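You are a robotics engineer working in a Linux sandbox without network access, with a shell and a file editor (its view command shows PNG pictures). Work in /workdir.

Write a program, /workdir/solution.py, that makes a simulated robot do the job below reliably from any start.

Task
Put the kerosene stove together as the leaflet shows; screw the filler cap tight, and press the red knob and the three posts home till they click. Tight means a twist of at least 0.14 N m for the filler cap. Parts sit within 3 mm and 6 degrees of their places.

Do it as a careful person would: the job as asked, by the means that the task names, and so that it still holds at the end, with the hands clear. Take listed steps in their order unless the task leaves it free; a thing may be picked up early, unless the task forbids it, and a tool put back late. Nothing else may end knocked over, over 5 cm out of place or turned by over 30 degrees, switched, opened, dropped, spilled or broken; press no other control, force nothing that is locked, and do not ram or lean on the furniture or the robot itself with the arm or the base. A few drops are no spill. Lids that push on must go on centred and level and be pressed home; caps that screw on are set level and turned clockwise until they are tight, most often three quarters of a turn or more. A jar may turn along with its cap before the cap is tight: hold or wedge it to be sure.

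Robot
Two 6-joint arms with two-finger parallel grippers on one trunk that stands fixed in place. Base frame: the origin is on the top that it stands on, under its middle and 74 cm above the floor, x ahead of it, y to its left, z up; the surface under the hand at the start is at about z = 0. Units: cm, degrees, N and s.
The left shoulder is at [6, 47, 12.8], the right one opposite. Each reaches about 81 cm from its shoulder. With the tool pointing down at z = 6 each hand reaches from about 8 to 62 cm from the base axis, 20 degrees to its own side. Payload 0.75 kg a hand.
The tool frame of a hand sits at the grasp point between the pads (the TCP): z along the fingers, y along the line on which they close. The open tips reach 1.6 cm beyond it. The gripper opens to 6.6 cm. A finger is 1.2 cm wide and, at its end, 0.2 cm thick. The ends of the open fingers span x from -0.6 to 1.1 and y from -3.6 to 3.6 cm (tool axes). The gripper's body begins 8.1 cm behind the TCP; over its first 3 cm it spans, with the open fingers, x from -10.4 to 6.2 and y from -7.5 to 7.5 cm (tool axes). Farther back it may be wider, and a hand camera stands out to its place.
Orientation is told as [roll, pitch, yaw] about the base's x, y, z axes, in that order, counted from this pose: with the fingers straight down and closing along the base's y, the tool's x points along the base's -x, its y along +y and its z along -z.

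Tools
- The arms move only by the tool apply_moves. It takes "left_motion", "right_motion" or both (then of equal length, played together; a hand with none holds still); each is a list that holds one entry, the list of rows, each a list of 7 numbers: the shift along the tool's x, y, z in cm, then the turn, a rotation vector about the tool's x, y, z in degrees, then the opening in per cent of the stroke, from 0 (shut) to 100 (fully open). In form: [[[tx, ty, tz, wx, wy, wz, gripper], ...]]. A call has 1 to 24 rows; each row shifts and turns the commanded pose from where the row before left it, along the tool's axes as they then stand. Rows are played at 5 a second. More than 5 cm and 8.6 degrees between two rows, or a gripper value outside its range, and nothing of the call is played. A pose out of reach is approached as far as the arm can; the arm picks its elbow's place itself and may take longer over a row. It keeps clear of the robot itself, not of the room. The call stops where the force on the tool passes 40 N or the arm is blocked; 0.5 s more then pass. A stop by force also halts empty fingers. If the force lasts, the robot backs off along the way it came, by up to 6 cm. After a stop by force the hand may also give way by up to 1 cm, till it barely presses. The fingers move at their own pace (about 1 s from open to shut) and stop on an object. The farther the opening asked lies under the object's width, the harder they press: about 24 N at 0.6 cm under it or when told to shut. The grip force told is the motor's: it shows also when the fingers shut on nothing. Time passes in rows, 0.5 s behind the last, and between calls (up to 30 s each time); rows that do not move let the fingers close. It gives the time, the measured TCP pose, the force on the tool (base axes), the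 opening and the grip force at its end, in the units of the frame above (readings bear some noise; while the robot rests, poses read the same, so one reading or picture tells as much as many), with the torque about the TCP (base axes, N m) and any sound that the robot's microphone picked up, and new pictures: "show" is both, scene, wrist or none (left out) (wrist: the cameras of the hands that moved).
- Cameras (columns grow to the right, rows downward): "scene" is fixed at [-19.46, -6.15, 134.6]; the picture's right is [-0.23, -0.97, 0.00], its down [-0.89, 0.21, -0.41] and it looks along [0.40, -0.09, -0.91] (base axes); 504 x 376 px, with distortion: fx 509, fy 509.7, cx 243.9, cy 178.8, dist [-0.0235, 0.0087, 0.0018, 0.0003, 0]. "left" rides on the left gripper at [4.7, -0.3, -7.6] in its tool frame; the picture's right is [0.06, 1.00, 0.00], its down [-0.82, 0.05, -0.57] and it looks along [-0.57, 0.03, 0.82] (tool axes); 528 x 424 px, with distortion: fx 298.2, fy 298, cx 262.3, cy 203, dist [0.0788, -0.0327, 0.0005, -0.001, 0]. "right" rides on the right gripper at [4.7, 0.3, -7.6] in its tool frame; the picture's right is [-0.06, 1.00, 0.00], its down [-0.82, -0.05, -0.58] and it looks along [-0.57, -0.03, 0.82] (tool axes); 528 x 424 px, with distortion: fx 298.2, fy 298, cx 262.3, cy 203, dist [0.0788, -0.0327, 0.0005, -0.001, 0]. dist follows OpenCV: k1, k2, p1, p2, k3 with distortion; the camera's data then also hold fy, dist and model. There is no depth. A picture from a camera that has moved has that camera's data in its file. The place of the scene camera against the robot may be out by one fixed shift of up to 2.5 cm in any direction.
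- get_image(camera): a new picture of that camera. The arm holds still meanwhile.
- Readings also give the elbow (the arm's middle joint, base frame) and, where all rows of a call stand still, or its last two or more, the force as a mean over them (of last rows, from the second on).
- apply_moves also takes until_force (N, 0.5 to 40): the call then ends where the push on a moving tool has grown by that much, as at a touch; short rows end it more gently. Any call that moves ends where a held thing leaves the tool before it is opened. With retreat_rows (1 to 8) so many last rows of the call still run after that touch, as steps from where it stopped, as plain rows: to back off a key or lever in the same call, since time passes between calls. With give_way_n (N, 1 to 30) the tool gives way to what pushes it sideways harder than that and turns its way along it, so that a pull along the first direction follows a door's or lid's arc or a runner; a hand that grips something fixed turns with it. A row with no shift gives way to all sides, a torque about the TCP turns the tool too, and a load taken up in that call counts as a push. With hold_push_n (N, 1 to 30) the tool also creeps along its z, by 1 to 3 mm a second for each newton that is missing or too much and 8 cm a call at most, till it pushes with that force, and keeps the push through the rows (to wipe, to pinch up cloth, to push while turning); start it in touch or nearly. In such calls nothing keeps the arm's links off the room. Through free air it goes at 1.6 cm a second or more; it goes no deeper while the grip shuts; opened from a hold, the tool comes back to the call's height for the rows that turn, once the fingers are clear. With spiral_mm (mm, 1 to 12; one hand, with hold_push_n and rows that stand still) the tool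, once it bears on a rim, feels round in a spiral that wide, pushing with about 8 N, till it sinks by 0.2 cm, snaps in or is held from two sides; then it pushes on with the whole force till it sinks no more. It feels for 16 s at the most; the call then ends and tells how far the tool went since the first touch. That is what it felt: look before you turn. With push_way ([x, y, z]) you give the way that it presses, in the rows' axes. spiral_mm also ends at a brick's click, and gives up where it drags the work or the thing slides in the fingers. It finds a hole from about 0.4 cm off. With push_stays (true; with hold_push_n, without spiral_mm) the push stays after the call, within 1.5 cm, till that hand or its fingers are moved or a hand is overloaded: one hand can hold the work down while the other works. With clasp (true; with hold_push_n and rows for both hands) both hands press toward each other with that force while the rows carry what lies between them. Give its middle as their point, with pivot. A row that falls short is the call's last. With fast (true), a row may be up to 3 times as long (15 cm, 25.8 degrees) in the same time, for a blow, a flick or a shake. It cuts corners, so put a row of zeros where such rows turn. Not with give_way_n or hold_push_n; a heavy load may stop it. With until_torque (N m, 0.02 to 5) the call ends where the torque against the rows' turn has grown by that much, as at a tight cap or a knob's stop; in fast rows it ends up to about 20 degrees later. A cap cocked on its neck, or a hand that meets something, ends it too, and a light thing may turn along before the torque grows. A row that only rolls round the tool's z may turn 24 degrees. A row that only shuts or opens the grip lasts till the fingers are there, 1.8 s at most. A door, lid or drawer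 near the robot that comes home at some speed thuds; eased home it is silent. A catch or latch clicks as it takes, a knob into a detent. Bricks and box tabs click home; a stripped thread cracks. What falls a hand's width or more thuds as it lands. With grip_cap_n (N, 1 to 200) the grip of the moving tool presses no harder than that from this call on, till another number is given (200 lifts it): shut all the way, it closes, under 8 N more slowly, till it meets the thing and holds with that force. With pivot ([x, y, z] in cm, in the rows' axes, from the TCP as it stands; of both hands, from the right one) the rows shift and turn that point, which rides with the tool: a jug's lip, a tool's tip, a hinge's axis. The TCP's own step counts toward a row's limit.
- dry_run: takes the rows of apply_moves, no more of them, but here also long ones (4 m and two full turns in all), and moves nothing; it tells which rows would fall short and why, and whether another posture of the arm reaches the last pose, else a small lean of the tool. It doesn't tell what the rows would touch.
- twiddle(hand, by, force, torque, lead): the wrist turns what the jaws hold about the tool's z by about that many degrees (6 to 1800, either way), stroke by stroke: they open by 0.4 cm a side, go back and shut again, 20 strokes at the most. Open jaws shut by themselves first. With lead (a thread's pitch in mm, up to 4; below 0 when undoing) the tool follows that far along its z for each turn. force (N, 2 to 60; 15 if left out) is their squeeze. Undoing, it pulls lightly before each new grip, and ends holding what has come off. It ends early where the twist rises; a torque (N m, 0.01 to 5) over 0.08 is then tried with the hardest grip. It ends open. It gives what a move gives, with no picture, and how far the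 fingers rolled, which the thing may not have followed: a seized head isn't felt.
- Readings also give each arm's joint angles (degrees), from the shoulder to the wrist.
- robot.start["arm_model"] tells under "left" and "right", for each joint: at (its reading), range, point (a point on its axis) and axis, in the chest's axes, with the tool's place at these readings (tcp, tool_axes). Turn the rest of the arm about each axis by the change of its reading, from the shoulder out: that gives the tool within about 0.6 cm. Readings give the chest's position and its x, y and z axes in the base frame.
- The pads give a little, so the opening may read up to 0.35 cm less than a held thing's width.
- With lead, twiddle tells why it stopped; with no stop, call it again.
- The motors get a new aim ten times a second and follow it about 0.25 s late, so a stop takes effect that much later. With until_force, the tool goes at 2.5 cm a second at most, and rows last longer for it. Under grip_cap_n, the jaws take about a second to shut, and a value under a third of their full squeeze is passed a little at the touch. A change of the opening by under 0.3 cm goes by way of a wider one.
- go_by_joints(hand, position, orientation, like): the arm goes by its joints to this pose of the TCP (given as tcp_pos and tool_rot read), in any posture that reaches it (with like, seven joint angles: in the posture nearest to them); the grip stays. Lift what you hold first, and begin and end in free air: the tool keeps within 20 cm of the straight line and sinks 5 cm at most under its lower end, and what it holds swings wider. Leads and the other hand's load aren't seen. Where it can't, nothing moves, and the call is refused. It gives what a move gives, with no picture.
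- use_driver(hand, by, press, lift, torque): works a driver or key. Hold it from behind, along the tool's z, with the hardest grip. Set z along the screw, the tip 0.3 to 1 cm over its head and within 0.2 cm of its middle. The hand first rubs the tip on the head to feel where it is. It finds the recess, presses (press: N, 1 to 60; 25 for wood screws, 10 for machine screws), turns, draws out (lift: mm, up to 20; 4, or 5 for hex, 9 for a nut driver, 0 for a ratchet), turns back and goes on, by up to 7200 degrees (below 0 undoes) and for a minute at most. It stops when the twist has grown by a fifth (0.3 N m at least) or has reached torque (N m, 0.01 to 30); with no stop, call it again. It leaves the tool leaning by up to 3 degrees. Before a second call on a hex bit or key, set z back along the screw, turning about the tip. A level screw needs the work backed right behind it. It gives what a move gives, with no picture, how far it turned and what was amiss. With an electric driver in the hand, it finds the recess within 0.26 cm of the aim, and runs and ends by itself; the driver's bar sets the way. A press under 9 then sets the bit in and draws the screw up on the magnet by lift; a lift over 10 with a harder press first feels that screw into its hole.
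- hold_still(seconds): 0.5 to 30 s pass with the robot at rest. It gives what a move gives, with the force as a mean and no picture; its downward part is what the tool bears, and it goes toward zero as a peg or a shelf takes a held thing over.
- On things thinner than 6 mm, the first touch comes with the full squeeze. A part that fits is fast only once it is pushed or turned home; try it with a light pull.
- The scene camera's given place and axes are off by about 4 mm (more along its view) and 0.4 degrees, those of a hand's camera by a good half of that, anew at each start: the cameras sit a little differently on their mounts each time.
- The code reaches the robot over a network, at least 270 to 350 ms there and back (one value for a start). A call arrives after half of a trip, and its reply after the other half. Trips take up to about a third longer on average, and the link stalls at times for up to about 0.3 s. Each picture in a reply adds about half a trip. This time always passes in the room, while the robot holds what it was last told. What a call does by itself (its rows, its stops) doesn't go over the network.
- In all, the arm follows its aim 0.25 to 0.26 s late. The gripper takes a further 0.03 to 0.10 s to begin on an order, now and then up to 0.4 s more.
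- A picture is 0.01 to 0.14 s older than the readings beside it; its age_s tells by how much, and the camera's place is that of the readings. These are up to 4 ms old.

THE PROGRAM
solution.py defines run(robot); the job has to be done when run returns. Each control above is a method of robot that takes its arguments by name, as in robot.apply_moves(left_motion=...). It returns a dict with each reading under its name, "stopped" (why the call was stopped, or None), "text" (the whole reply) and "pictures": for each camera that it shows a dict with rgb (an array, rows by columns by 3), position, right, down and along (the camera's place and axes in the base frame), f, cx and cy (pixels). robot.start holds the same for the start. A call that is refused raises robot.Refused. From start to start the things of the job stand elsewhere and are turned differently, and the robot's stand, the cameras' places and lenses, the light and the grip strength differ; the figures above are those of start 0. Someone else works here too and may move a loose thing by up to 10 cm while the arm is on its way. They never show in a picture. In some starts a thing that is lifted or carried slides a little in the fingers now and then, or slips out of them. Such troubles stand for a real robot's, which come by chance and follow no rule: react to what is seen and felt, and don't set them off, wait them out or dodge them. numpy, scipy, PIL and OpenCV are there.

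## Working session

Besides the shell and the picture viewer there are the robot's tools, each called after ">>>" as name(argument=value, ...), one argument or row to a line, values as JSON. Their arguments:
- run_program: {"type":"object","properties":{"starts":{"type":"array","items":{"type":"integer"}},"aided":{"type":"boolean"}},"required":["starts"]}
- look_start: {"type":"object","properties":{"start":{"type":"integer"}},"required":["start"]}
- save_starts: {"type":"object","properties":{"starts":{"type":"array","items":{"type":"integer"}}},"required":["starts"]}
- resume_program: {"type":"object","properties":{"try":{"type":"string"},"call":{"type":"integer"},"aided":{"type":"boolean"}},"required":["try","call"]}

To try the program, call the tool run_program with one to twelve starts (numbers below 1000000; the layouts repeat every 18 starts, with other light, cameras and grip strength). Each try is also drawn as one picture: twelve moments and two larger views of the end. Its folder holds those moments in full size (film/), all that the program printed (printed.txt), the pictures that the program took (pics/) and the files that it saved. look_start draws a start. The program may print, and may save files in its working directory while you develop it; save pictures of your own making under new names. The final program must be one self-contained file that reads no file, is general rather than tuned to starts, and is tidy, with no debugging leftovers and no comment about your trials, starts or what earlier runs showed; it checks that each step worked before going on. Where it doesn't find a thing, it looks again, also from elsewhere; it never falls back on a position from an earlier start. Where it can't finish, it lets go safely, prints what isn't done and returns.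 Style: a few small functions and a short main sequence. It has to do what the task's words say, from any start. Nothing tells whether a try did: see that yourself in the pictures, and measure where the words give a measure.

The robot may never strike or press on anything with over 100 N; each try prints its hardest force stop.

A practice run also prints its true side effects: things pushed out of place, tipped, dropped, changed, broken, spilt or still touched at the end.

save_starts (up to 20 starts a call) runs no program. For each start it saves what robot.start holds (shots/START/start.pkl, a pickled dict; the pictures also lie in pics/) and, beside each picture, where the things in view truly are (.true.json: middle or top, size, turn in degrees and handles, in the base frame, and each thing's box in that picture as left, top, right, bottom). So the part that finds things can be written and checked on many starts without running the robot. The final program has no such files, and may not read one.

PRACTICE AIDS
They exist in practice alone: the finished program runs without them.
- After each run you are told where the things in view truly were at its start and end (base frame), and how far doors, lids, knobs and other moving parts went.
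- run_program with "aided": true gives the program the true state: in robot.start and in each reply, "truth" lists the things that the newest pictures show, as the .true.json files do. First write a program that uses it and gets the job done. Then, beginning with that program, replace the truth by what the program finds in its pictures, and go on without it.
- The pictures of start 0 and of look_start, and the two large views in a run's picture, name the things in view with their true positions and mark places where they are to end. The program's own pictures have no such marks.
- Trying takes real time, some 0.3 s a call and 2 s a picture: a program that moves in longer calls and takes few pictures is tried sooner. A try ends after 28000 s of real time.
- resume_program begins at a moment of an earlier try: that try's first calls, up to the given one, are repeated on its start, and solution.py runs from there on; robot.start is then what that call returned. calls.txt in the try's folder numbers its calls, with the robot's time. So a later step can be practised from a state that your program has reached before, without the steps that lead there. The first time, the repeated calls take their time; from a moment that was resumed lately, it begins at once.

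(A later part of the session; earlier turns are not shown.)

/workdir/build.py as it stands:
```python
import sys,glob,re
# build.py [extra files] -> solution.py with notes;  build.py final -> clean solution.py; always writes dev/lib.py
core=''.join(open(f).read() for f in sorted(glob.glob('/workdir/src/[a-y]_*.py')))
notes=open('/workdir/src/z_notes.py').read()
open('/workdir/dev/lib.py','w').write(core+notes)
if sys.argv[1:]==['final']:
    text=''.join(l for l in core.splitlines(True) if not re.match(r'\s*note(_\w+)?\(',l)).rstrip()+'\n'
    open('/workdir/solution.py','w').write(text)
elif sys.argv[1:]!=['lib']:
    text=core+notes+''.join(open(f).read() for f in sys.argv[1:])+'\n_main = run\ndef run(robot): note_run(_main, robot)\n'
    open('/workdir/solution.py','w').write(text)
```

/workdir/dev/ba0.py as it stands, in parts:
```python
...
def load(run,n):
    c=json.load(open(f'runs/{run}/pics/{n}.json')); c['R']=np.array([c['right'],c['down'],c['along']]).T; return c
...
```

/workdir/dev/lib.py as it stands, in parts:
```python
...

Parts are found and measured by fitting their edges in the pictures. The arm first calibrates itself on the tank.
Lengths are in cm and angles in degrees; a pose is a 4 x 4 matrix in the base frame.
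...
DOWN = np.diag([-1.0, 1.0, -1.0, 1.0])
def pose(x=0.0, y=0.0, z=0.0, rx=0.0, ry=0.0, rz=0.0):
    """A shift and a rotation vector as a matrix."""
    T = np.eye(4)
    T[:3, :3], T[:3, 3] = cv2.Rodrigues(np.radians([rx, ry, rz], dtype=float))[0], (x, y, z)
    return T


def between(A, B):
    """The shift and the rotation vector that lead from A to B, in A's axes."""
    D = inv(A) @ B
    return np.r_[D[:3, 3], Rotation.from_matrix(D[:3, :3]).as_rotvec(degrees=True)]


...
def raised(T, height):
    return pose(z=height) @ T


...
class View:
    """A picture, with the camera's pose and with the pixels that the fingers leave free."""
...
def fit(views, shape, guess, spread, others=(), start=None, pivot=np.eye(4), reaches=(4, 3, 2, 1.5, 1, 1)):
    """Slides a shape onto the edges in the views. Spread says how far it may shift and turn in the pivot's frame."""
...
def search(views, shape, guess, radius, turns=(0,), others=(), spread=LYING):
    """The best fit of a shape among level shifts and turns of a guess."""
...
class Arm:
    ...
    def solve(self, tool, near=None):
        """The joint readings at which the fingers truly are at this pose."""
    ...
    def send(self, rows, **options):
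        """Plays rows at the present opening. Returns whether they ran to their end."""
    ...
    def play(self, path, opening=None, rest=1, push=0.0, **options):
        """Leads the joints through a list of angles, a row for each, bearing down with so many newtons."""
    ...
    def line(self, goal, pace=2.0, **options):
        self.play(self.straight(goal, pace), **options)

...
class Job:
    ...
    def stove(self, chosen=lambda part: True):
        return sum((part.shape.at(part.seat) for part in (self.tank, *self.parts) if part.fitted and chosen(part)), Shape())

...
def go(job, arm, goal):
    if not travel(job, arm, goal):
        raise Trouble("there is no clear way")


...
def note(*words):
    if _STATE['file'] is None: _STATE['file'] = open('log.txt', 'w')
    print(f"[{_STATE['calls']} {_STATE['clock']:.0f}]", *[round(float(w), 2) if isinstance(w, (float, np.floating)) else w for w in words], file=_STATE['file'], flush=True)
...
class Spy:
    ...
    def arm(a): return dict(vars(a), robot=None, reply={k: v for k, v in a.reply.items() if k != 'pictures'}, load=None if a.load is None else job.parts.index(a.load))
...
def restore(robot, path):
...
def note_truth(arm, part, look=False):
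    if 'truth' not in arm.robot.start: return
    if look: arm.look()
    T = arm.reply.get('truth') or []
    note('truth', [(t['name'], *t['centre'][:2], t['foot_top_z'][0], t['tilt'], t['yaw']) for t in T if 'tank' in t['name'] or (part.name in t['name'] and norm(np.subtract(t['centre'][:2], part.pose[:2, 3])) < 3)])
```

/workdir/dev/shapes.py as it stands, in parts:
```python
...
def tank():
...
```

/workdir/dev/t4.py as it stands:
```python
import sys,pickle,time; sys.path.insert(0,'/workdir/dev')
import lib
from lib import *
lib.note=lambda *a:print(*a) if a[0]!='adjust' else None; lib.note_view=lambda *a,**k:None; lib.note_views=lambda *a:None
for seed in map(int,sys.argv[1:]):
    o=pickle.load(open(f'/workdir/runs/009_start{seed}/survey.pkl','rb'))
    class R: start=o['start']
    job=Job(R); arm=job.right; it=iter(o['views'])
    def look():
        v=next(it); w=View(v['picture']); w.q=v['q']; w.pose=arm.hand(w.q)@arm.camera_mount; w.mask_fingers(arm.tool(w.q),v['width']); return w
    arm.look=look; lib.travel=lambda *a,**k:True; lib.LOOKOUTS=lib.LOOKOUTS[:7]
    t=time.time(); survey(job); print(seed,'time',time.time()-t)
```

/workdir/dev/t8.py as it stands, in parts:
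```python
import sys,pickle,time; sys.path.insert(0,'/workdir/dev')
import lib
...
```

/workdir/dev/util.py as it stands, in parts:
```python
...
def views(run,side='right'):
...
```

View /workdir/v/a.png

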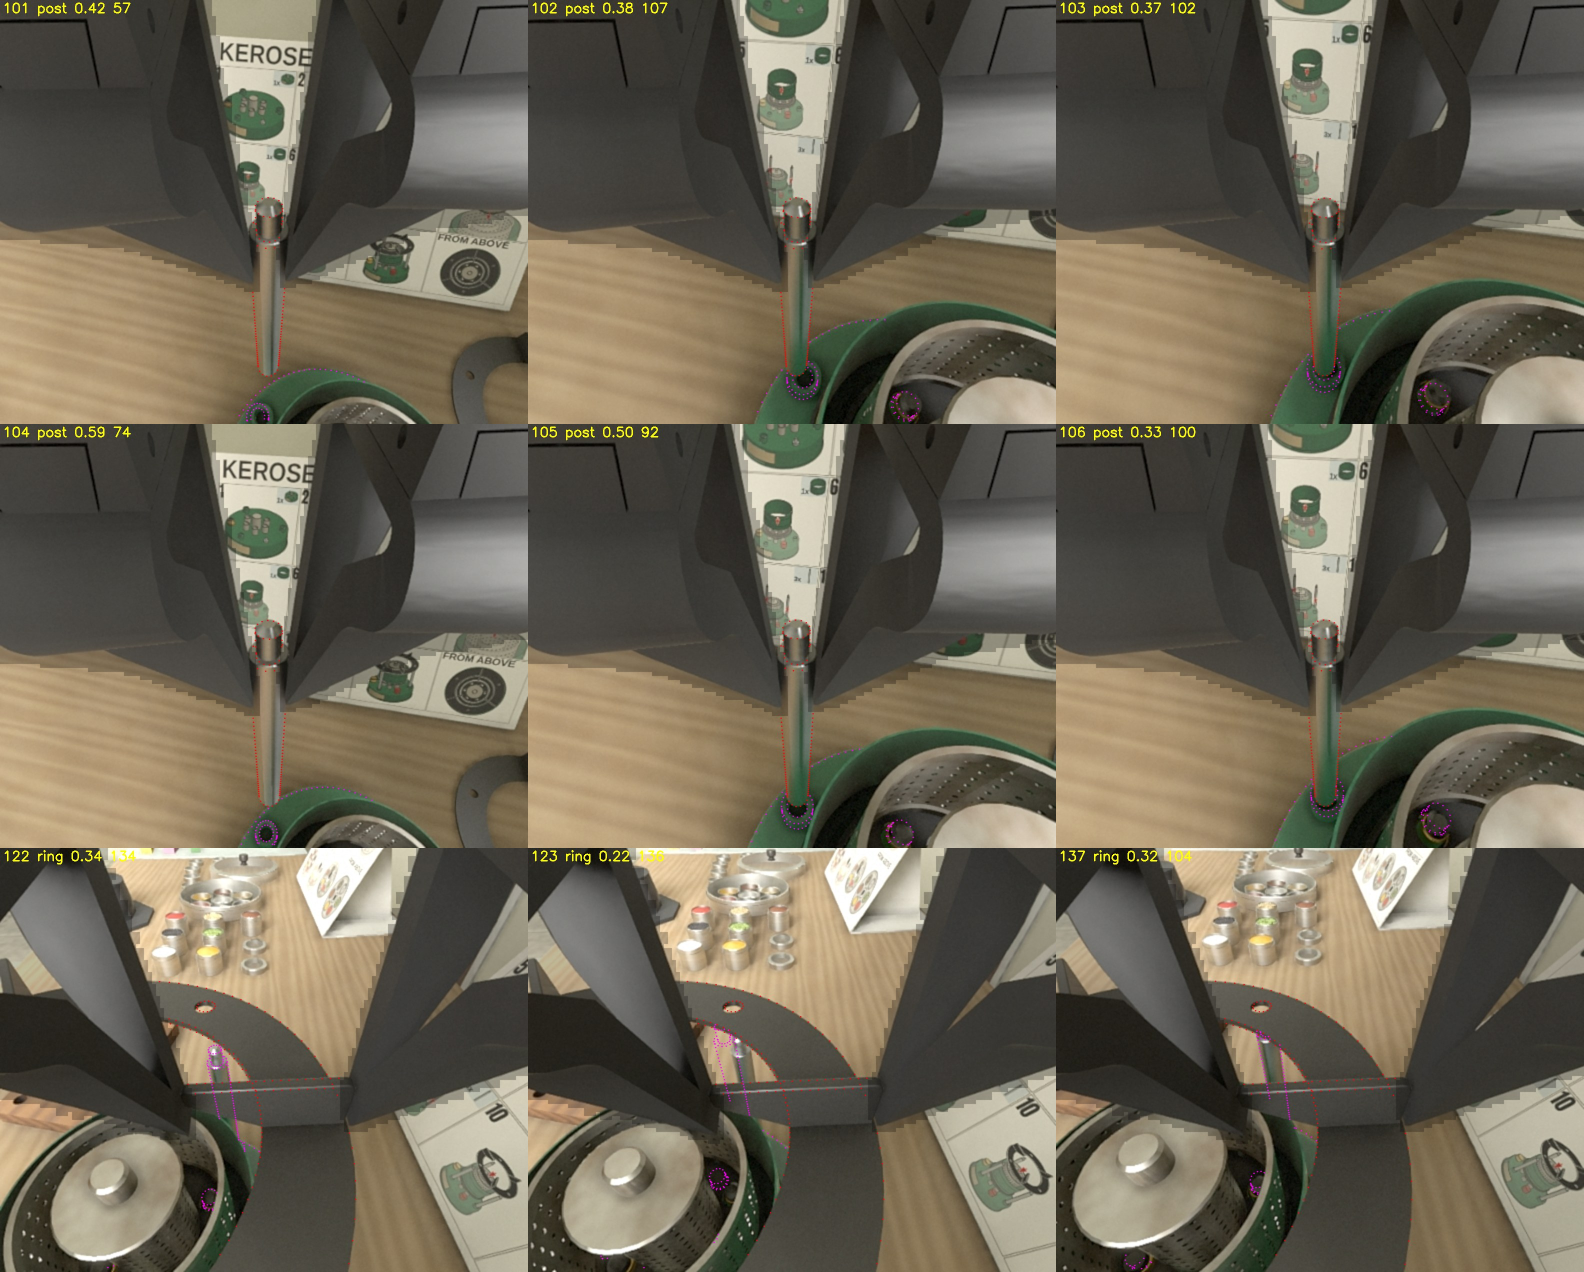

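```bash
cd /workdir && ls runs/010_start30/cp && cat > dev/x4.py <<'EOF'

def run(robot):
    job = restore(robot, '/workdir/runs/010_start30/cp/153.pkl'); arm = job.right; cap = job.parts[1]
    def hold(height):
        tool = raised(job.tank.pose @ cap.seat, cap.level + 0.8 + height) @ DOWN
        return tool @ pose(rz=-60 - arm.solve(tool)[5])
    go(job, arm, arm.solve(hold(3)))
    note_truth(arm, cap, look=True)
    for stroke in range(2):
        arm.line(hold(0), pace=0.8, opening=cap.width + 1.4)
        note("miss", between(hold(0), arm.tool()))
        arm.play([arm.q], opening=0, rest=3)
        note("grip", arm.q[5], arm.reply["right_force"], arm.reply["right_moment"], arm.width, arm.reply['right_grip_force'])
        for step in [2] * 8 + [4] * 4 + [8] * 2:
            arm.send([(0, 0, 0, 0, 0, step)] + [np.zeros(6)] * 2)
            note("twist", step, arm.q[5], between(hold(0), arm.tool())[:3], arm.reply["right_force"], arm.reply["right_moment"], arm.width)
        arm.opening = cap.width + 1.4
        arm.send([np.zeros(6)] * 4)
        note("open", arm.q[5], arm.reply["right_force"], arm.reply["right_moment"], arm.width)
        note_truth(arm, cap, look=True)
EOF
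python3 build.py dev/x4.py
```

```text
153.pkl
175.pkl
200.pkl
222.pkl
244.pkl
271.pkl
295.pkl
3.pkl
317.pkl
340.pkl
363.pkl
392.pkl
412.pkl
450.pkl
470.pkl
494.pkl
86.pkl
```

>>> resume_program(
  try="010_start30",
  call=153,
  aided=true,
)

```text
start 30: the program ran to its end; ended at 355 s after 40 calls; force stops 0; side effects: none; picture: runs/011_start30/film.png
truly, at the start (base frame, cm): stove tank middle [33.0, -28.0, 4.3], turned -90.0 degrees; wick tube middle [15.4, -0.5, 3.1], turned 73.0 degrees; wick tube middle [14.0, -5.2, 3.1], turned 73.0 degrees; wick tube middle [12.5, -10.0, 3.1], turned 73.0 degrees; wick tube middle [19.7, -1.8, 3.1], turned 73.0 degrees; wick tube middle [18.3, -6.5, 3.1], turned 73.0 degrees; burner plate middle [43.3, -10.0, 1.0], turned -94.0 degrees; narrow sleeve middle [37.9, 3.1, 3.6], turned 126.0 degrees; wide sleeve middle [41.7, -68.2, 3.6], turned 106.0 degrees; heat shield middle [20.3, -63.4, 3.0], turned 87.0 degrees; flame spreader middle [50.0, -33.9, 1.2], turned 91.0 degrees; pot ring middle [43.0, -50.3, 1.2], turned -88.0 degrees; steel post middle [25.5, 0.2, 7.2], turned 73.0 degrees; steel post middle [23.8, -5.6, 7.2], turned 73.0 degrees; steel post middle [22.0, -11.3, 7.2], turned 73.0 degrees; filler cap middle [22.1, -45.6, 0.9], turned 111.0 degrees
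truly, at the end (base frame, cm): stove tank middle [33.0, -27.8, 4.3], turned -91.0 degrees; wick tube middle [15.4, -0.5, 3.1], turned 73.0 degrees; wick tube middle [14.0, -5.2, 3.1], turned 73.0 degrees; wick tube middle [12.5, -10.0, 3.1], turned 73.0 degrees; wick tube middle [19.7, -1.8, 3.1], turned 73.0 degrees; wick tube middle [18.3, -6.5, 3.1], turned 73.0 degrees; burner plate middle [43.3, -10.0, 1.0], turned -94.0 degrees; narrow sleeve middle [37.9, 3.1, 3.6], turned 126.0 degrees; wide sleeve middle [41.7, -68.2, 3.6], turned 106.0 degrees; heat shield middle [20.3, -63.4, 3.0], turned 87.0 degrees; flame spreader middle [50.0, -33.9, 1.2], turned 91.0 degrees; pot ring middle [43.0, -50.3, 1.2], turned -88.0 degrees; steel post middle [25.5, 0.2, 7.2], turned 73.0 degrees; steel post middle [23.8, -5.6, 7.2], turned 73.0 degrees; steel post middle [22.0, -11.3, 7.2], turned 73.0 degrees; filler cap middle [29.1, -21.0, 6.2], turned 138.0 degrees
```

```bash
cd /workdir && grep -v "   play" runs/011_start30/log.txt | cut -c1-180; python3 - <<'EOF'
import pickle
L=pickle.load(open('/workdir/runs/011_start30/log.pkl','rb'))
for e in L:
    if 'r' in e and e['r'].get('truth'):
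        print([t for t in e['r']['truth'] if 'cap' in t['name']]); 
EOF
```

```text
[4 299] truth [('stove tank', 33.0, -27.8, 0.0, 0, -91.0)]
[5 301] miss [-0.1  -0.08 -0.02 -0.23 -0.1  -0.11]
[6 302] grip -60.19 [0.2, -1.0, -0.6] [0.05, -0.13, 0.03] 2.7 28.5
[7 304] twist 2 -58.96 [-0.09 -0.08  0.01] [-1.0, -0.1, 0.2] [0.04, -0.13, 0.23] 2.7
[8 305] twist 2 -57.12 [-0.1  -0.08  0.  ] [0.1, -1.0, -0.6] [0.04, -0.07, 0.21] 2.7
[9 307] twist 2 -55.09 [-0.1  -0.09 -0.01] [-1.5, -2.9, 1.1] [0.08, -0.05, 0.22] 2.7
[10 308] twist 2 -53.22 [-0.14 -0.1  -0.01] [1.0, -1.0, -0.9] [-0.12, 0.01, 0.19] 2.7
[11 310] twist 2 -50.82 [-0.14 -0.07  0.03] [0.9, -1.2, 0.4] [0.05, -0.06, 0.17] 2.69
[12 311] twist 2 -48.76 [-0.13 -0.07  0.02] [0.2, -1.8, 0.8] [0.06, -0.07, 0.14] 2.68
[13 313] twist 2 -46.73 [-0.15 -0.08  0.02] [-1.4, -1.1, -0.1] [0.06, -0.07, 0.17] 2.67
[14 314] twist 2 -44.94 [-0.15 -0.09  0.01] [-0.5, -2.2, -0.1] [0.07, -0.08, 0.29] 2.67
[15 316] twist 4 -41.27 [-0.16 -0.11  0.  ] [-0.1, -1.7, 0.5] [0.04, -0.05, 0.26] 2.67
[16 317] twist 4 -37.41 [-0.16 -0.12  0.  ] [-0.4, -2.4, 0.4] [0.05, -0.04, 0.31] 2.68
[17 319] twist 4 -33.32 [-0.16 -0.13 -0.01] [0.6, -1.1, -0.8] [0.01, -0.04, 0.27] 2.7
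[18 320] twist 4 -29.33 [-0.14 -0.17 -0.04] [1.0, -0.1, 0.8] [0.02, -0.04, 0.26] 2.7
[19 322] twist 8 -20.89 [-0.14 -0.21 -0.05] [0.4, -1.0, 0.1] [0.0, -0.05, 0.19] 2.69
[20 323] twist 8 -12.95 [-0.13 -0.25 -0.05] [0.3, -0.8, 0.2] [0.02, -0.05, 0.28] 2.67
[21 325] open -12.6 [0.2, -1.1, -0.2] [0.02, -0.04, 0.01] 4.17
[22 326] truth [('stove tank', 33.0, -27.8, 0.0, 0, -91.0), ('filler cap', 29.1, -21.0, 5.3, 0, 138.0)]
[23 329] miss [-0.11 -0.04  0.15 -0.24  0.09 -0.11]
[24 331] grip -59.92 [0.2, -0.8, 0.9] [0.05, -0.15, 0.03] 2.7 28.2
[25 332] twist 2 -58.63 [-0.13 -0.05  0.15] [0.4, -1.8, 0.5] [0.05, -0.05, 0.24] 2.7
[26 334] twist 2 -56.79 [-0.14 -0.05  0.14] [1.0, -1.4, -0.2] [0.05, -0.05, 0.27] 2.7
[27 335] twist 2 -54.57 [-0.15 -0.07  0.14] [0.4, -0.8, -0.1] [0.04, -0.1, 0.24] 2.7
[28 337] twist 2 -52.75 [-0.15 -0.07  0.13] [-0.6, -1.5, 0.2] [0.03, -0.06, 0.23] 2.7
[29 338] twist 2 -50.65 [-0.16 -0.08  0.14] [-1.2, -1.7, 0.0] [0.05, -0.05, 0.21] 2.69
[30 340] twist 2 -48.75 [-0.17 -0.09  0.13] [-0.6, -1.9, 0.0] [0.02, -0.03, 0.18] 2.69
[31 341] twist 2 -46.54 [-0.18 -0.1   0.13] [-0.3, -1.6, -0.1] [-0.03, -0.07, 0.13] 2.68
[32 343] twist 2 -44.57 [-0.18 -0.11  0.13] [-0.2, -1.2, 0.1] [0.06, -0.01, 0.18] 2.67
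[33 344] twist 4 -41.1 [-0.19 -0.13  0.12] [0.2, -0.6, -0.4] [-0.05, -0.05, 0.31] 2.67
[34 346] twist 4 -36.98 [-0.23 -0.15  0.11] [1.0, -1.3, -0.1] [0.01, -0.01, 0.32] 2.68
[35 347] twist 4 -33.02 [-0.24 -0.18  0.11] [0.3, -1.4, 0.4] [-0.01, -0.04, 0.28] 2.7
[36 348] twist 4 -28.83 [-0.26 -0.21  0.11] [1.3, 1.4, 0.2] [-0.02, -0.02, 0.25] 2.7
[37 350] twist 8 -20.22 [-0.17 -0.22  0.09] [1.2, -1.5, -1.1] [0.03, -0.08, 0.21] 2.69
[38 351] twist 8 -12.71 [-0.21 -0.28  0.12] [1.8, 1.1, -0.8] [0.02, 0.01, 0.24] 2.67
[39 353] open -12.05 [-0.4, 1.6, -0.4] [0.02, -0.05, 0.06] 4.17
[40 354] truth [('stove tank', 33.0, -27.8, 0.0, 0, -91.0), ('filler cap', 29.1, -21.0, 5.3, 0, 138.0)]
[40 354] real 60.38 cpu 0.37
[{'name': 'filler cap', 'centre': [29.1, -21.0, 6.2], 'size': [2.8, 2.8, 1.8], 'yaw': 140.0, 'tilt': 0, 'foot_top_z': [5.3, 7.1]}]
[{'name': 'filler cap', 'centre': [29.1, -21.0, 6.2], 'size': [2.8, 2.8, 1.8], 'yaw': 140.0, 'tilt': 0, 'foot_top_z': [5.3, 7.1]}]
[{'name': 'filler cap', 'centre': [29.1, -21.0, 6.2], 'size': [2.8, 2.8, 1.8], 'yaw': 140.0, 'tilt': 0, 'foot_top_z': [5.3, 7.1]}]
[]
[]
[]
[]
[]
[]
[]
[]
[]
[]
[]
[]
[]
[]
[]
[]
[]
[]
[{'name': 'filler cap', 'centre': [29.1, -21.0, 6.2], 'size': [2.8, 2.8, 1.8], 'yaw': 138.0, 'tilt': 0, 'foot_top_z': [5.3, 7.1]}]
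[{'name': 'filler cap', 'centre': [29.1, -21.0, 6.2], 'size': [2.8, 2.8, 1.8], 'yaw': 138.0, 'tilt': 0, 'foot_top_z': [5.3, 7.1]}]
[{'name': 'filler cap', 'centre': [29.1, -21.0, 6.2], 'size': [2.8, 2.8, 1.8], 'yaw': 138.0, 'tilt': 0, 'foot_top_z': [5.3, 7.1]}]
[{'name': 'filler cap', 'centre': [29.1, -21.0, 6.2], 'size': [2.8, 2.8, 1.8], 'yaw': 138.0, 'tilt': 0, 'foot_top_z': [5.3, 7.1]}]
[{'name': 'filler cap', 'centre': [29.1, -21.0, 6.2], 'size': [2.8, 2.8, 1.8], 'yaw': 138.0, 'tilt': 0, 'foot_top_z': [5.3, 7.1]}]
[{'name': 'filler cap', 'centre': [29.1, -21.0, 6.2], 'size': [2.8, 2.8, 1.8], 'yaw': 138.0, 'tilt': 0, 'foot_top_z': [5.3, 7.1]}]
[{'name': 'filler cap', 'centre': [29.1, -21.0, 6.2], 'size': [2.8, 2.8, 1.8], 'yaw': 138.0, 'tilt': 0, 'foot_top_z': [5.3, 7.1]}]
[{'name': 'filler cap', 'centre': [29.1, -21.0, 6.2], 'size': [2.8, 2.8, 1.8], 'yaw': 138.0, 'tilt': 0, 'foot_top_z': [5.3, 7.1]}]
[{'name': 'filler cap', 'centre': [29.1, -21.0, 6.2], 'size': [2.8, 2.8, 1.8], 'yaw': 138.0, 'tilt': 0, 'foot_top_z': [5.3, 7.1]}]
[{'name': 'filler cap', 'centre': [29.1, -21.0, 6.2], 'size': [2.8, 2.8, 1.8], 'yaw': 138.0, 'tilt': 0, 'foot_top_z': [5.3, 7.1]}]
[{'name': 'filler cap', 'centre': [29.1, -21.0, 6.2], 'size': [2.8, 2.8, 1.8], 'yaw': 138.0, 'tilt': 0, 'foot_top_z': [5.3, 7.1]}]
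[{'name': 'filler cap', 'centre': [29.1, -21.0, 6.2], 'size': [2.8, 2.8, 1.8], 'yaw': 138.0, 'tilt': 0, 'foot_top_z': [5.3, 7.1]}]
[{'name': 'filler cap', 'centre': [29.1, -21.0, 6.2], 'size': [2.8, 2.8, 1.8], 'yaw': 138.0, 'tilt': 0, 'foot_top_z': [5.3, 7.1]}]
[{'name': 'filler cap', 'centre': [29.1, -21.0, 6.2], 'size': [2.8, 2.8, 1.8], 'yaw': 138.0, 'tilt': 0, 'foot_top_z': [5.3, 7.1]}]
[{'name': 'filler cap', 'centre': [29.1, -21.0, 6.2], 'size': [2.8, 2.8, 1.8], 'yaw': 138.0, 'tilt': 0, 'foot_top_z': [5.3, 7.1]}]
[{'name': 'filler cap', 'centre': [29.1, -21.0, 6.2], 'size': [2.8, 2.8, 1.8], 'yaw': 138.0, 'tilt': 0, 'foot_top_z': [5.3, 7.1]}]
[{'name': 'filler cap', 'centre': [29.1, -21.0, 6.2], 'size': [2.8, 2.8, 1.8], 'yaw': 138.0, 'tilt': 0, 'foot_top_z': [5.3, 7.1]}]
[{'name': 'filler cap', 'centre': [29.1, -21.0, 6.2], 'size': [2.8, 2.8, 1.8], 'yaw': 138.0, 'tilt': 0, 'foot_top_z': [5.3, 7.1]}]
[{'name': 'filler cap', 'centre': [29.1, -21.0, 6.2], 'size': [2.8, 2.8, 1.8], 'yaw': 138.0, 'tilt': 0, 'foot_top_z': [5.3, 7.1]}]
```

```bash
cd /workdir; grep -h "closed" runs/*/log.txt | awk '{print $5}' | cut -d. -f1 | sort -n | uniq -c; ls runs/010_start30/pics | head -5; ls runs/010_start30/pics | wc -l; cat runs/010_start30/pics/$(ls runs/010_start30/pics | grep json | sed -n 10p) | head -30; sed -n 1,5p runs/010_start30/calls.txt; cat dev/t5.py | head -30
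```

```text
      1 24
      1 25
      1 26
      8 27
      9 28
      2 29
     10 32
     21 33
000_left.json
000_left.png
000_right.json
000_right.png
000_scene.json
258
{"position": [15.89, -7.96, 33.89], "right": [-0.9504, 0.3107, -0.0083], "down": [0.2671, 0.8303, 0.4892], "along": [0.1589, 0.4628, -0.8721], "f": 298.2, "cx": 262.3, "cy": 203.0, "fy": 298.0, "dist": [0.0788, -0.0327, 0.0005, -0.001, 0], "model": "radial", "age_s": 0.101}1 1.1 s go_by_joints
2 1.5 s dry_run
3 3.5 s apply_moves
4 4.6 s go_by_joints
5 5.1 s dry_run
from t4 import *
job,arm,views,truth=load(19)
def lookout(arm, radius, azimuth, height, lean):
    return pose(*arm.points[0, :2], rz=azimuth) @ pose(radius, 0, height, ry=-lean) @ DOWN
P=np.array([(x,y,2) for x in range(58,8,-3) for y in range(26,-76,-3)],float)
def cover(L):
    c=0
    for l in L:
        q=arm.solve(lookout(arm,*l)); w=views[0]; w.pose=arm.hand(q)@arm.camera_mount
        c=c+w.lookup(w.pixels(P))[2]; print(l,q.round(), 'tcp',arm.tool(q)[:3,3])
    for r in c.reshape(17,-1): print(' '.join(map(str,r)))
cover([(26,a,30,-22) for a in (-20,0,20,40,60,80)]+[(44,a,26,-6) for a in (75,60,45,20,-10)])
cover([(28,a,31,-20) for a in (-20,5,30,52,72)]+[(45,a,25,-4) for a in (68,50,25,-10)])
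```

```bash
cd /workdir && cat > dev/replay.py <<'EOF'
# replay.Run(name).view(n) -> View of overlay n (with .items); .job(call) -> Job at last checkpoint before call
import sys,pickle,glob,os; sys.path.insert(0,'/workdir/dev')
import lib
from lib import *
lib.note=lambda *a:None; lib.note_view=lambda *a,**k:None; lib.note_views=lambda *a:None
class Run:
    def __init__(s,name):
        s.dir=f'/workdir/runs/{name}'; s.log=pickle.load(open(s.dir+'/log.pkl','rb'))
        files=[f for f in sorted(glob.glob(s.dir+'/pics/*.png')) if not os.path.basename(f).startswith('000')]
        calls=[e for e in s.log if 'r' in e and e['r'].get('pictures')]
        assert len(files)==len(calls),(len(files),len(calls))
        s.pics={e['call']:(f,e) for f,e in zip(files,calls)}; s.views={e['n']:e for e in s.log if 'view' in e}
    def view(s,n):
        e=s.views[n]; call=e['call']
        if e['view']=='survey':
            call=min(s.pics,key=lambda c:norm(np.subtract(list(s.pics[c][1]['r']['pictures'].values())[0]['position'],e['pose'][:3,3]))+(1e3 if c>call else (call-c)*.002))
        f,c=s.pics[call]
        v=View(dict(list(c['r']['pictures'].values())[0],rgb=cv2.imread(f)[...,::-1].copy())); v.pose=e['pose']; v.free=np.unpackbits(e['free']).reshape(v.free.shape).astype(bool)
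        v.items=e['items']; v.name=e['view']; v.call=call; v.reply=c['r']; return v
    def job(s,call):
        k=max(c for c in (int(os.path.basename(f)[:-4]) for f in glob.glob(s.dir+'/cp/*.pkl')) if c<call)
        return restore(None,f'{s.dir}/cp/{k}.pkl')
def show(ims,n=3,scale=.5):
    ims=[cv2.resize(i,None,fx=scale,fy=scale,interpolation=cv2.INTER_AREA) for i in ims]
    while len(ims)%n: ims.append(ims[0]*0)
    cv2.imwrite('/workdir/v/a.png',np.vstack([np.hstack(ims[i:i+n]) for i in range(0,len(ims),n)]))
EOF
cat > dev/t9.py <<'EOF'
from replay import *
for name in sys.argv[1:]:
    R=Run(name)
    for n,e in R.views.items():
        nm=e['view'].rsplit(' ',2)[0]
        if nm not in ('plate','shield','wide sleeve','narrow sleeve','spreader','post','ring'): continue
        v=R.view(n); job=R.job(v.call); part=next(p for p in job.parts if not p.fitted); at=v.items[0]
        a=search([v],job.stove(),job.tank.pose,2,others=[(part.shape,at)],spread=(0.2,0.2,0.08,0.15,0.15,0.7))
        g=job.stove(lambda o:o.name in part.guides); others=[(job.stove(lambda o:o.name not in part.guides),a.pose),(part.shape,at)]
        b=fit([v],g,a.pose,(0.06,0.06,0.04,0.1,0.1,0.4),others,reaches=(2,1.5,1,1))
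        k=[0,1,2,5]
        print(n,nm[:6].ljust(6),f"all {a.score:.2f} {a.points:3d}",between(job.tank.pose,a.pose)[k],f"guides {b.score:.2f} {b.points:3d}",between(job.tank.pose,b.pose)[k],'old',between(job.tank.pose,v.items[1])[:2])
EOF
cd dev && python3 t9.py 010_start30 010_start33
```

```text
71 plate  all 0.00   0 [ 1.63  1.15  0.   -0.  ] guides 0.00   0 [ 1.63  1.15  0.   -0.  ] old [1.08 1.13]
72 plate  all 0.00   0 [ 2.07  1.37  0.   -0.  ] guides 0.00   0 [ 2.07  1.37  0.   -0.  ] old [1.03 1.08]
73 plate  all 0.32   8 [ 1.69  1.25 -0.    0.  ] guides 0.32   8 [ 1.69  1.25 -0.   -0.  ] old [0.93 0.56]
74 plate  all 0.62 327 [ 0.   -0.03  0.02 -0.17] guides 0.62 327 [ 0.   -0.03  0.02 -0.18] old [ 0.   -0.03]
77 shield all 0.48 621 [-0.03  0.06  0.03  0.16] guides 0.50 557 [-0.02  0.08  0.04  0.16] old [-0.02  0.08]
78 shield all 0.46 602 [-0.04  0.05  0.03  0.07] guides 0.47 537 [-0.05  0.05  0.04  0.07] old [-0.06  0.06]
79 shield all 0.45 578 [-0.04  0.04 -0.   -0.  ] guides 0.46 511 [-0.05  0.04 -0.   -0.03] old [-0.06  0.05]
80 shield all 0.57 614 [-0.02  0.06  0.06  0.08] guides 0.59 541 [-0.02  0.06  0.08  0.06] old [-0.01  0.06]
83 wide s all 0.51 338 [0.01 0.07 0.02 0.1 ] guides 0.57 203 [0.02 0.07 0.02 0.11] old [0.03 0.06]
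84 wide s all 0.51 442 [-0.01  0.07  0.03 -0.17] guides 0.55 318 [-0.01  0.08  0.04 -0.17] old [-0.01  0.08]
85 wide s all 0.49 398 [-0.    0.1   0.01  0.05] guides 0.50 292 [-0.01  0.11  0.01  0.03] old [0.01 0.08]
86 wide s all 0.51 510 [-0.    0.09  0.02  0.09] guides 0.52 354 [0.01 0.11 0.03 0.07] old [0.02 0.11]
89 narrow all 0.61 197 [-0.    0.06  0.06 -0.01] guides 0.55  58 [-0.01  0.06  0.06  0.  ] old [-0.01  0.04]
90 narrow all 0.57 296 [ 0.    0.03  0.06 -0.02] guides 0.45 128 [-0.01  0.03  0.06  0.01] old [-0.01  0.03]
91 narrow all 0.57 307 [ 0.01  0.02  0.07 -0.15] guides 0.42 121 [ 0.    0.02  0.07 -0.15] old [ 0.02 -0.  ]
92 narrow all 0.61 435 [ 0.    0.03  0.08 -0.07] guides 0.46 131 [-0.01  0.02  0.08 -0.08] old [ 0.01 -0.01]
95 spread all 0.43 310 [0.02 0.03 0.07 0.03] guides 0.67 104 [-0.03  0.08  0.07  0.03] old [-0.03  0.09]
96 spread all 0.47 345 [ 0.01  0.03  0.09 -0.12] guides 0.66 102 [-0.04  0.09  0.09 -0.12] old [-0.04  0.1 ]
97 spread all 0.50 343 [0.04 0.02 0.07 0.01] guides 0.62  56 [0.01 0.08 0.07 0.01] old [-0.02  0.09]
98 spread all 0.60 309 [ 0.04  0.05  0.11 -0.02] guides 0.56  24 [ 0.03  0.08  0.11 -0.02] old [0.42 0.21]
101 post   all 0.40 132 [-0.08  0.4  -0.    0.04] guides 0.30  53 [-0.08  0.4  -0.    0.05] old [-0.01  0.52]
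102 post   all 0.51 333 [ 0.03  0.1  -0.02 -0.08] guides 0.53 108 [ 0.04  0.09 -0.02 -0.11] old [-0.05  0.27]
103 post   all 0.55 331 [0.03 0.08 0.04 0.1 ] guides 0.47 101 [0.03 0.07 0.04 0.11] old [-0.27  0.31]
104 post   all 0.58 173 [0.11 0.09 0.01 0.34] guides 0.61  75 [0.11 0.09 0.01 0.41] old [0.05 0.1 ]
105 post   all 0.53 282 [0.06 0.07 0.01 0.24] guides 0.50  94 [0.05 0.07 0.01 0.27] old [0.02 0.09]
106 post   all 0.53 300 [0.07 0.06 0.02 0.16] guides 0.48 104 [0.07 0.06 0.02 0.18] old [0.31 0.09]
107 post   all 0.50 262 [0.08 0.09 0.01 0.1 ] guides 0.43  85 [0.08 0.09 0.01 0.11] old [0.06 0.1 ]
110 post   all 0.59 950 [ 0.01 -0.03  0.03  0.31] guides 0.56 332 [ 0.02 -0.05  0.03  0.35] old [ 0.04 -0.06]
111 post   all 0.51 567 [-0.02 -0.01  0.04  0.65] guides 0.51 313 [-0.04 -0.01  0.04  0.76] old [ 0.03 -0.09]
112 post   all 0.48 556 [-0.   -0.    0.02  0.55] guides 0.49 317 [-0.02 -0.    0.02  0.63] old [ 0.06 -0.08]
113 post   all 0.54 1212 [ 0.   -0.04  0.04  0.34] guides 0.52 396 [ 0.01 -0.06  0.03  0.43] old [ 0.03 -0.07]
116 post   all 0.57 882 [-0.    0.01  0.01 -0.35] guides 0.57 269 [ 0.    0.    0.   -0.45] old [0.02 0.  ]
117 post   all 0.44 483 [-0.03 -0.01  0.02 -0.24] guides 0.50 244 [-0.02 -0.01  0.02 -0.3 ] old [ 0. -0.]
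118 post   all 0.41 473 [-0.02  0.02  0.04 -0.34] guides 0.48 243 [-0.01  0.02  0.04 -0.41] old [0.01 0.01]
119 post   all 0.55 1209 [-0.01 -0.01  0.02 -0.45] guides 0.52 398 [-0.   -0.01  0.01 -0.49] old [-0.01 -0.  ]
122 ring   all 0.53 535 [0.02 0.06 0.07 0.01] guides 0.33 137 [0.01 0.06 0.07 0.  ] old [0.03 0.02]
123 ring   all 0.50 513 [0.01 0.05 0.08 0.21] guides 0.30 124 [0.   0.04 0.08 0.23] old [-1.1   1.04]
135 ring   all 0.53 547 [-0.02  0.05  0.07  0.03] guides 0.33 145 [-0.02  0.05  0.07  0.02] old [ 0.01 -0.01]
136 ring   all 0.50 524 [0.01 0.04 0.07 0.13] guides 0.32 133 [0.01 0.03 0.07 0.13] old [ 0.02 -0.03]
137 ring   all 0.49 469 [0.02 0.05 0.08 0.01] guides 0.34  97 [0.01 0.04 0.07 0.03] old [0.03 0.31]
138 ring   all 0.57 610 [ 0.01  0.05  0.07 -0.14] guides 0.48 136 [-0.    0.05  0.07 -0.19] old [0.04 0.01]
71 plate  all 0.00   0 [1.36 1.36 0.   0.  ] guides 0.00   0 [1.36 1.36 0.   0.  ] old [1.09 0.55]
72 plate  all 0.00   0 [2.08 2.09 0.   0.  ] guides 0.00   0 [2.08 2.09 0.   0.  ] old [1.04 1.04]
73 plate  all 0.27   4 [ 1.21 -0.24  0.   -0.  ] guides 0.27   4 [ 1.21 -0.24  0.   -0.  ] old [ 0.28 -0.23]
74 plate  all 0.61 294 [ 0.   -0.04 -0.03  0.21] guides 0.61 294 [ 0.01 -0.04 -0.03  0.24] old [ 0.   -0.04]
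77 shield all 0.49 627 [ 0.02 -0.02  0.02 -0.04] guides 0.49 556 [ 0.02 -0.02  0.02 -0.07] old [ 0.   -0.02]
78 shield all 0.47 605 [ 0.02  0.01 -0.    0.1 ] guides 0.47 538 [0.03 0.02 0.   0.08] old [0.02 0.02]
79 shield all 0.51 588 [ 0.05  0.01 -0.03  0.04] guides 0.50 519 [ 0.05  0.01 -0.03  0.09] old [0.03 0.01]
80 shield all 0.57 630 [ 0.02 -0.02 -0.01  0.1 ] guides 0.56 561 [ 0.02 -0.02 -0.02  0.1 ] old [ 0.02 -0.02]
83 wide s all 0.58 400 [ 0.02  0.   -0.02 -0.06] guides 0.64 258 [ 0.02 -0.01 -0.02 -0.04] old [ 0.02 -0.01]
84 wide s all 0.52 486 [ 0.01 -0.02  0.05 -0.12] guides 0.58 359 [ 0.   -0.02  0.06 -0.15] old [ 0.01 -0.02]
85 wide s all 0.47 442 [-0.   -0.    0.05  0.04] guides 0.49 329 [0.   0.   0.07 0.01] old [0.01 0.01]
86 wide s all 0.49 496 [-0.01  0.01 -0.07 -0.24] guides 0.46 332 [-0.01  0.01 -0.07 -0.29] old [-0.04 -0.02]
98 narrow all 0.56 320 [-0.03 -0.02  0.06 -0.17] guides 0.42 162 [-0.03 -0.03  0.06 -0.21] old [-0.03 -0.05]
99 narrow all 0.56 363 [-0.02 -0.02  0.08 -0.14] guides 0.43 182 [-0.   -0.03  0.08 -0.14] old [ 0.03 -0.01]
100 narrow all 0.54 400 [-0.04 -0.03  0.08 -0.11] guides 0.38 192 [-0.04 -0.04  0.07 -0.16] old [ 0.03 -0.03]
101 narrow all 0.64 471 [-0.03 -0.01  0.07 -0.1 ] guides 0.42 167 [-0.01 -0.01  0.07 -0.11] old [0.02 0.  ]
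104 spread all 0.56 402 [ 0.05 -0.02  0.06 -0.04] guides 0.76 119 [ 0.06 -0.02  0.06 -0.04] old [ 0.06 -0.02]
105 spread all 0.57 430 [ 0.01 -0.05  0.06 -0.37] guides 0.65 108 [ 0.03 -0.05  0.06 -0.37] old [ 0.29 -0.04]
106 spread all 0.55 403 [-0.03 -0.07  0.09 -0.19] guides 0.62  90 [ 0.02 -0.07  0.09 -0.19] old [ 0.23 -0.05]
107 spread all 0.63 462 [-0.   -0.06  0.07 -0.18] guides 0.55  49 [ 0.01 -0.06  0.07 -0.18] old [0.47 1.17]
```

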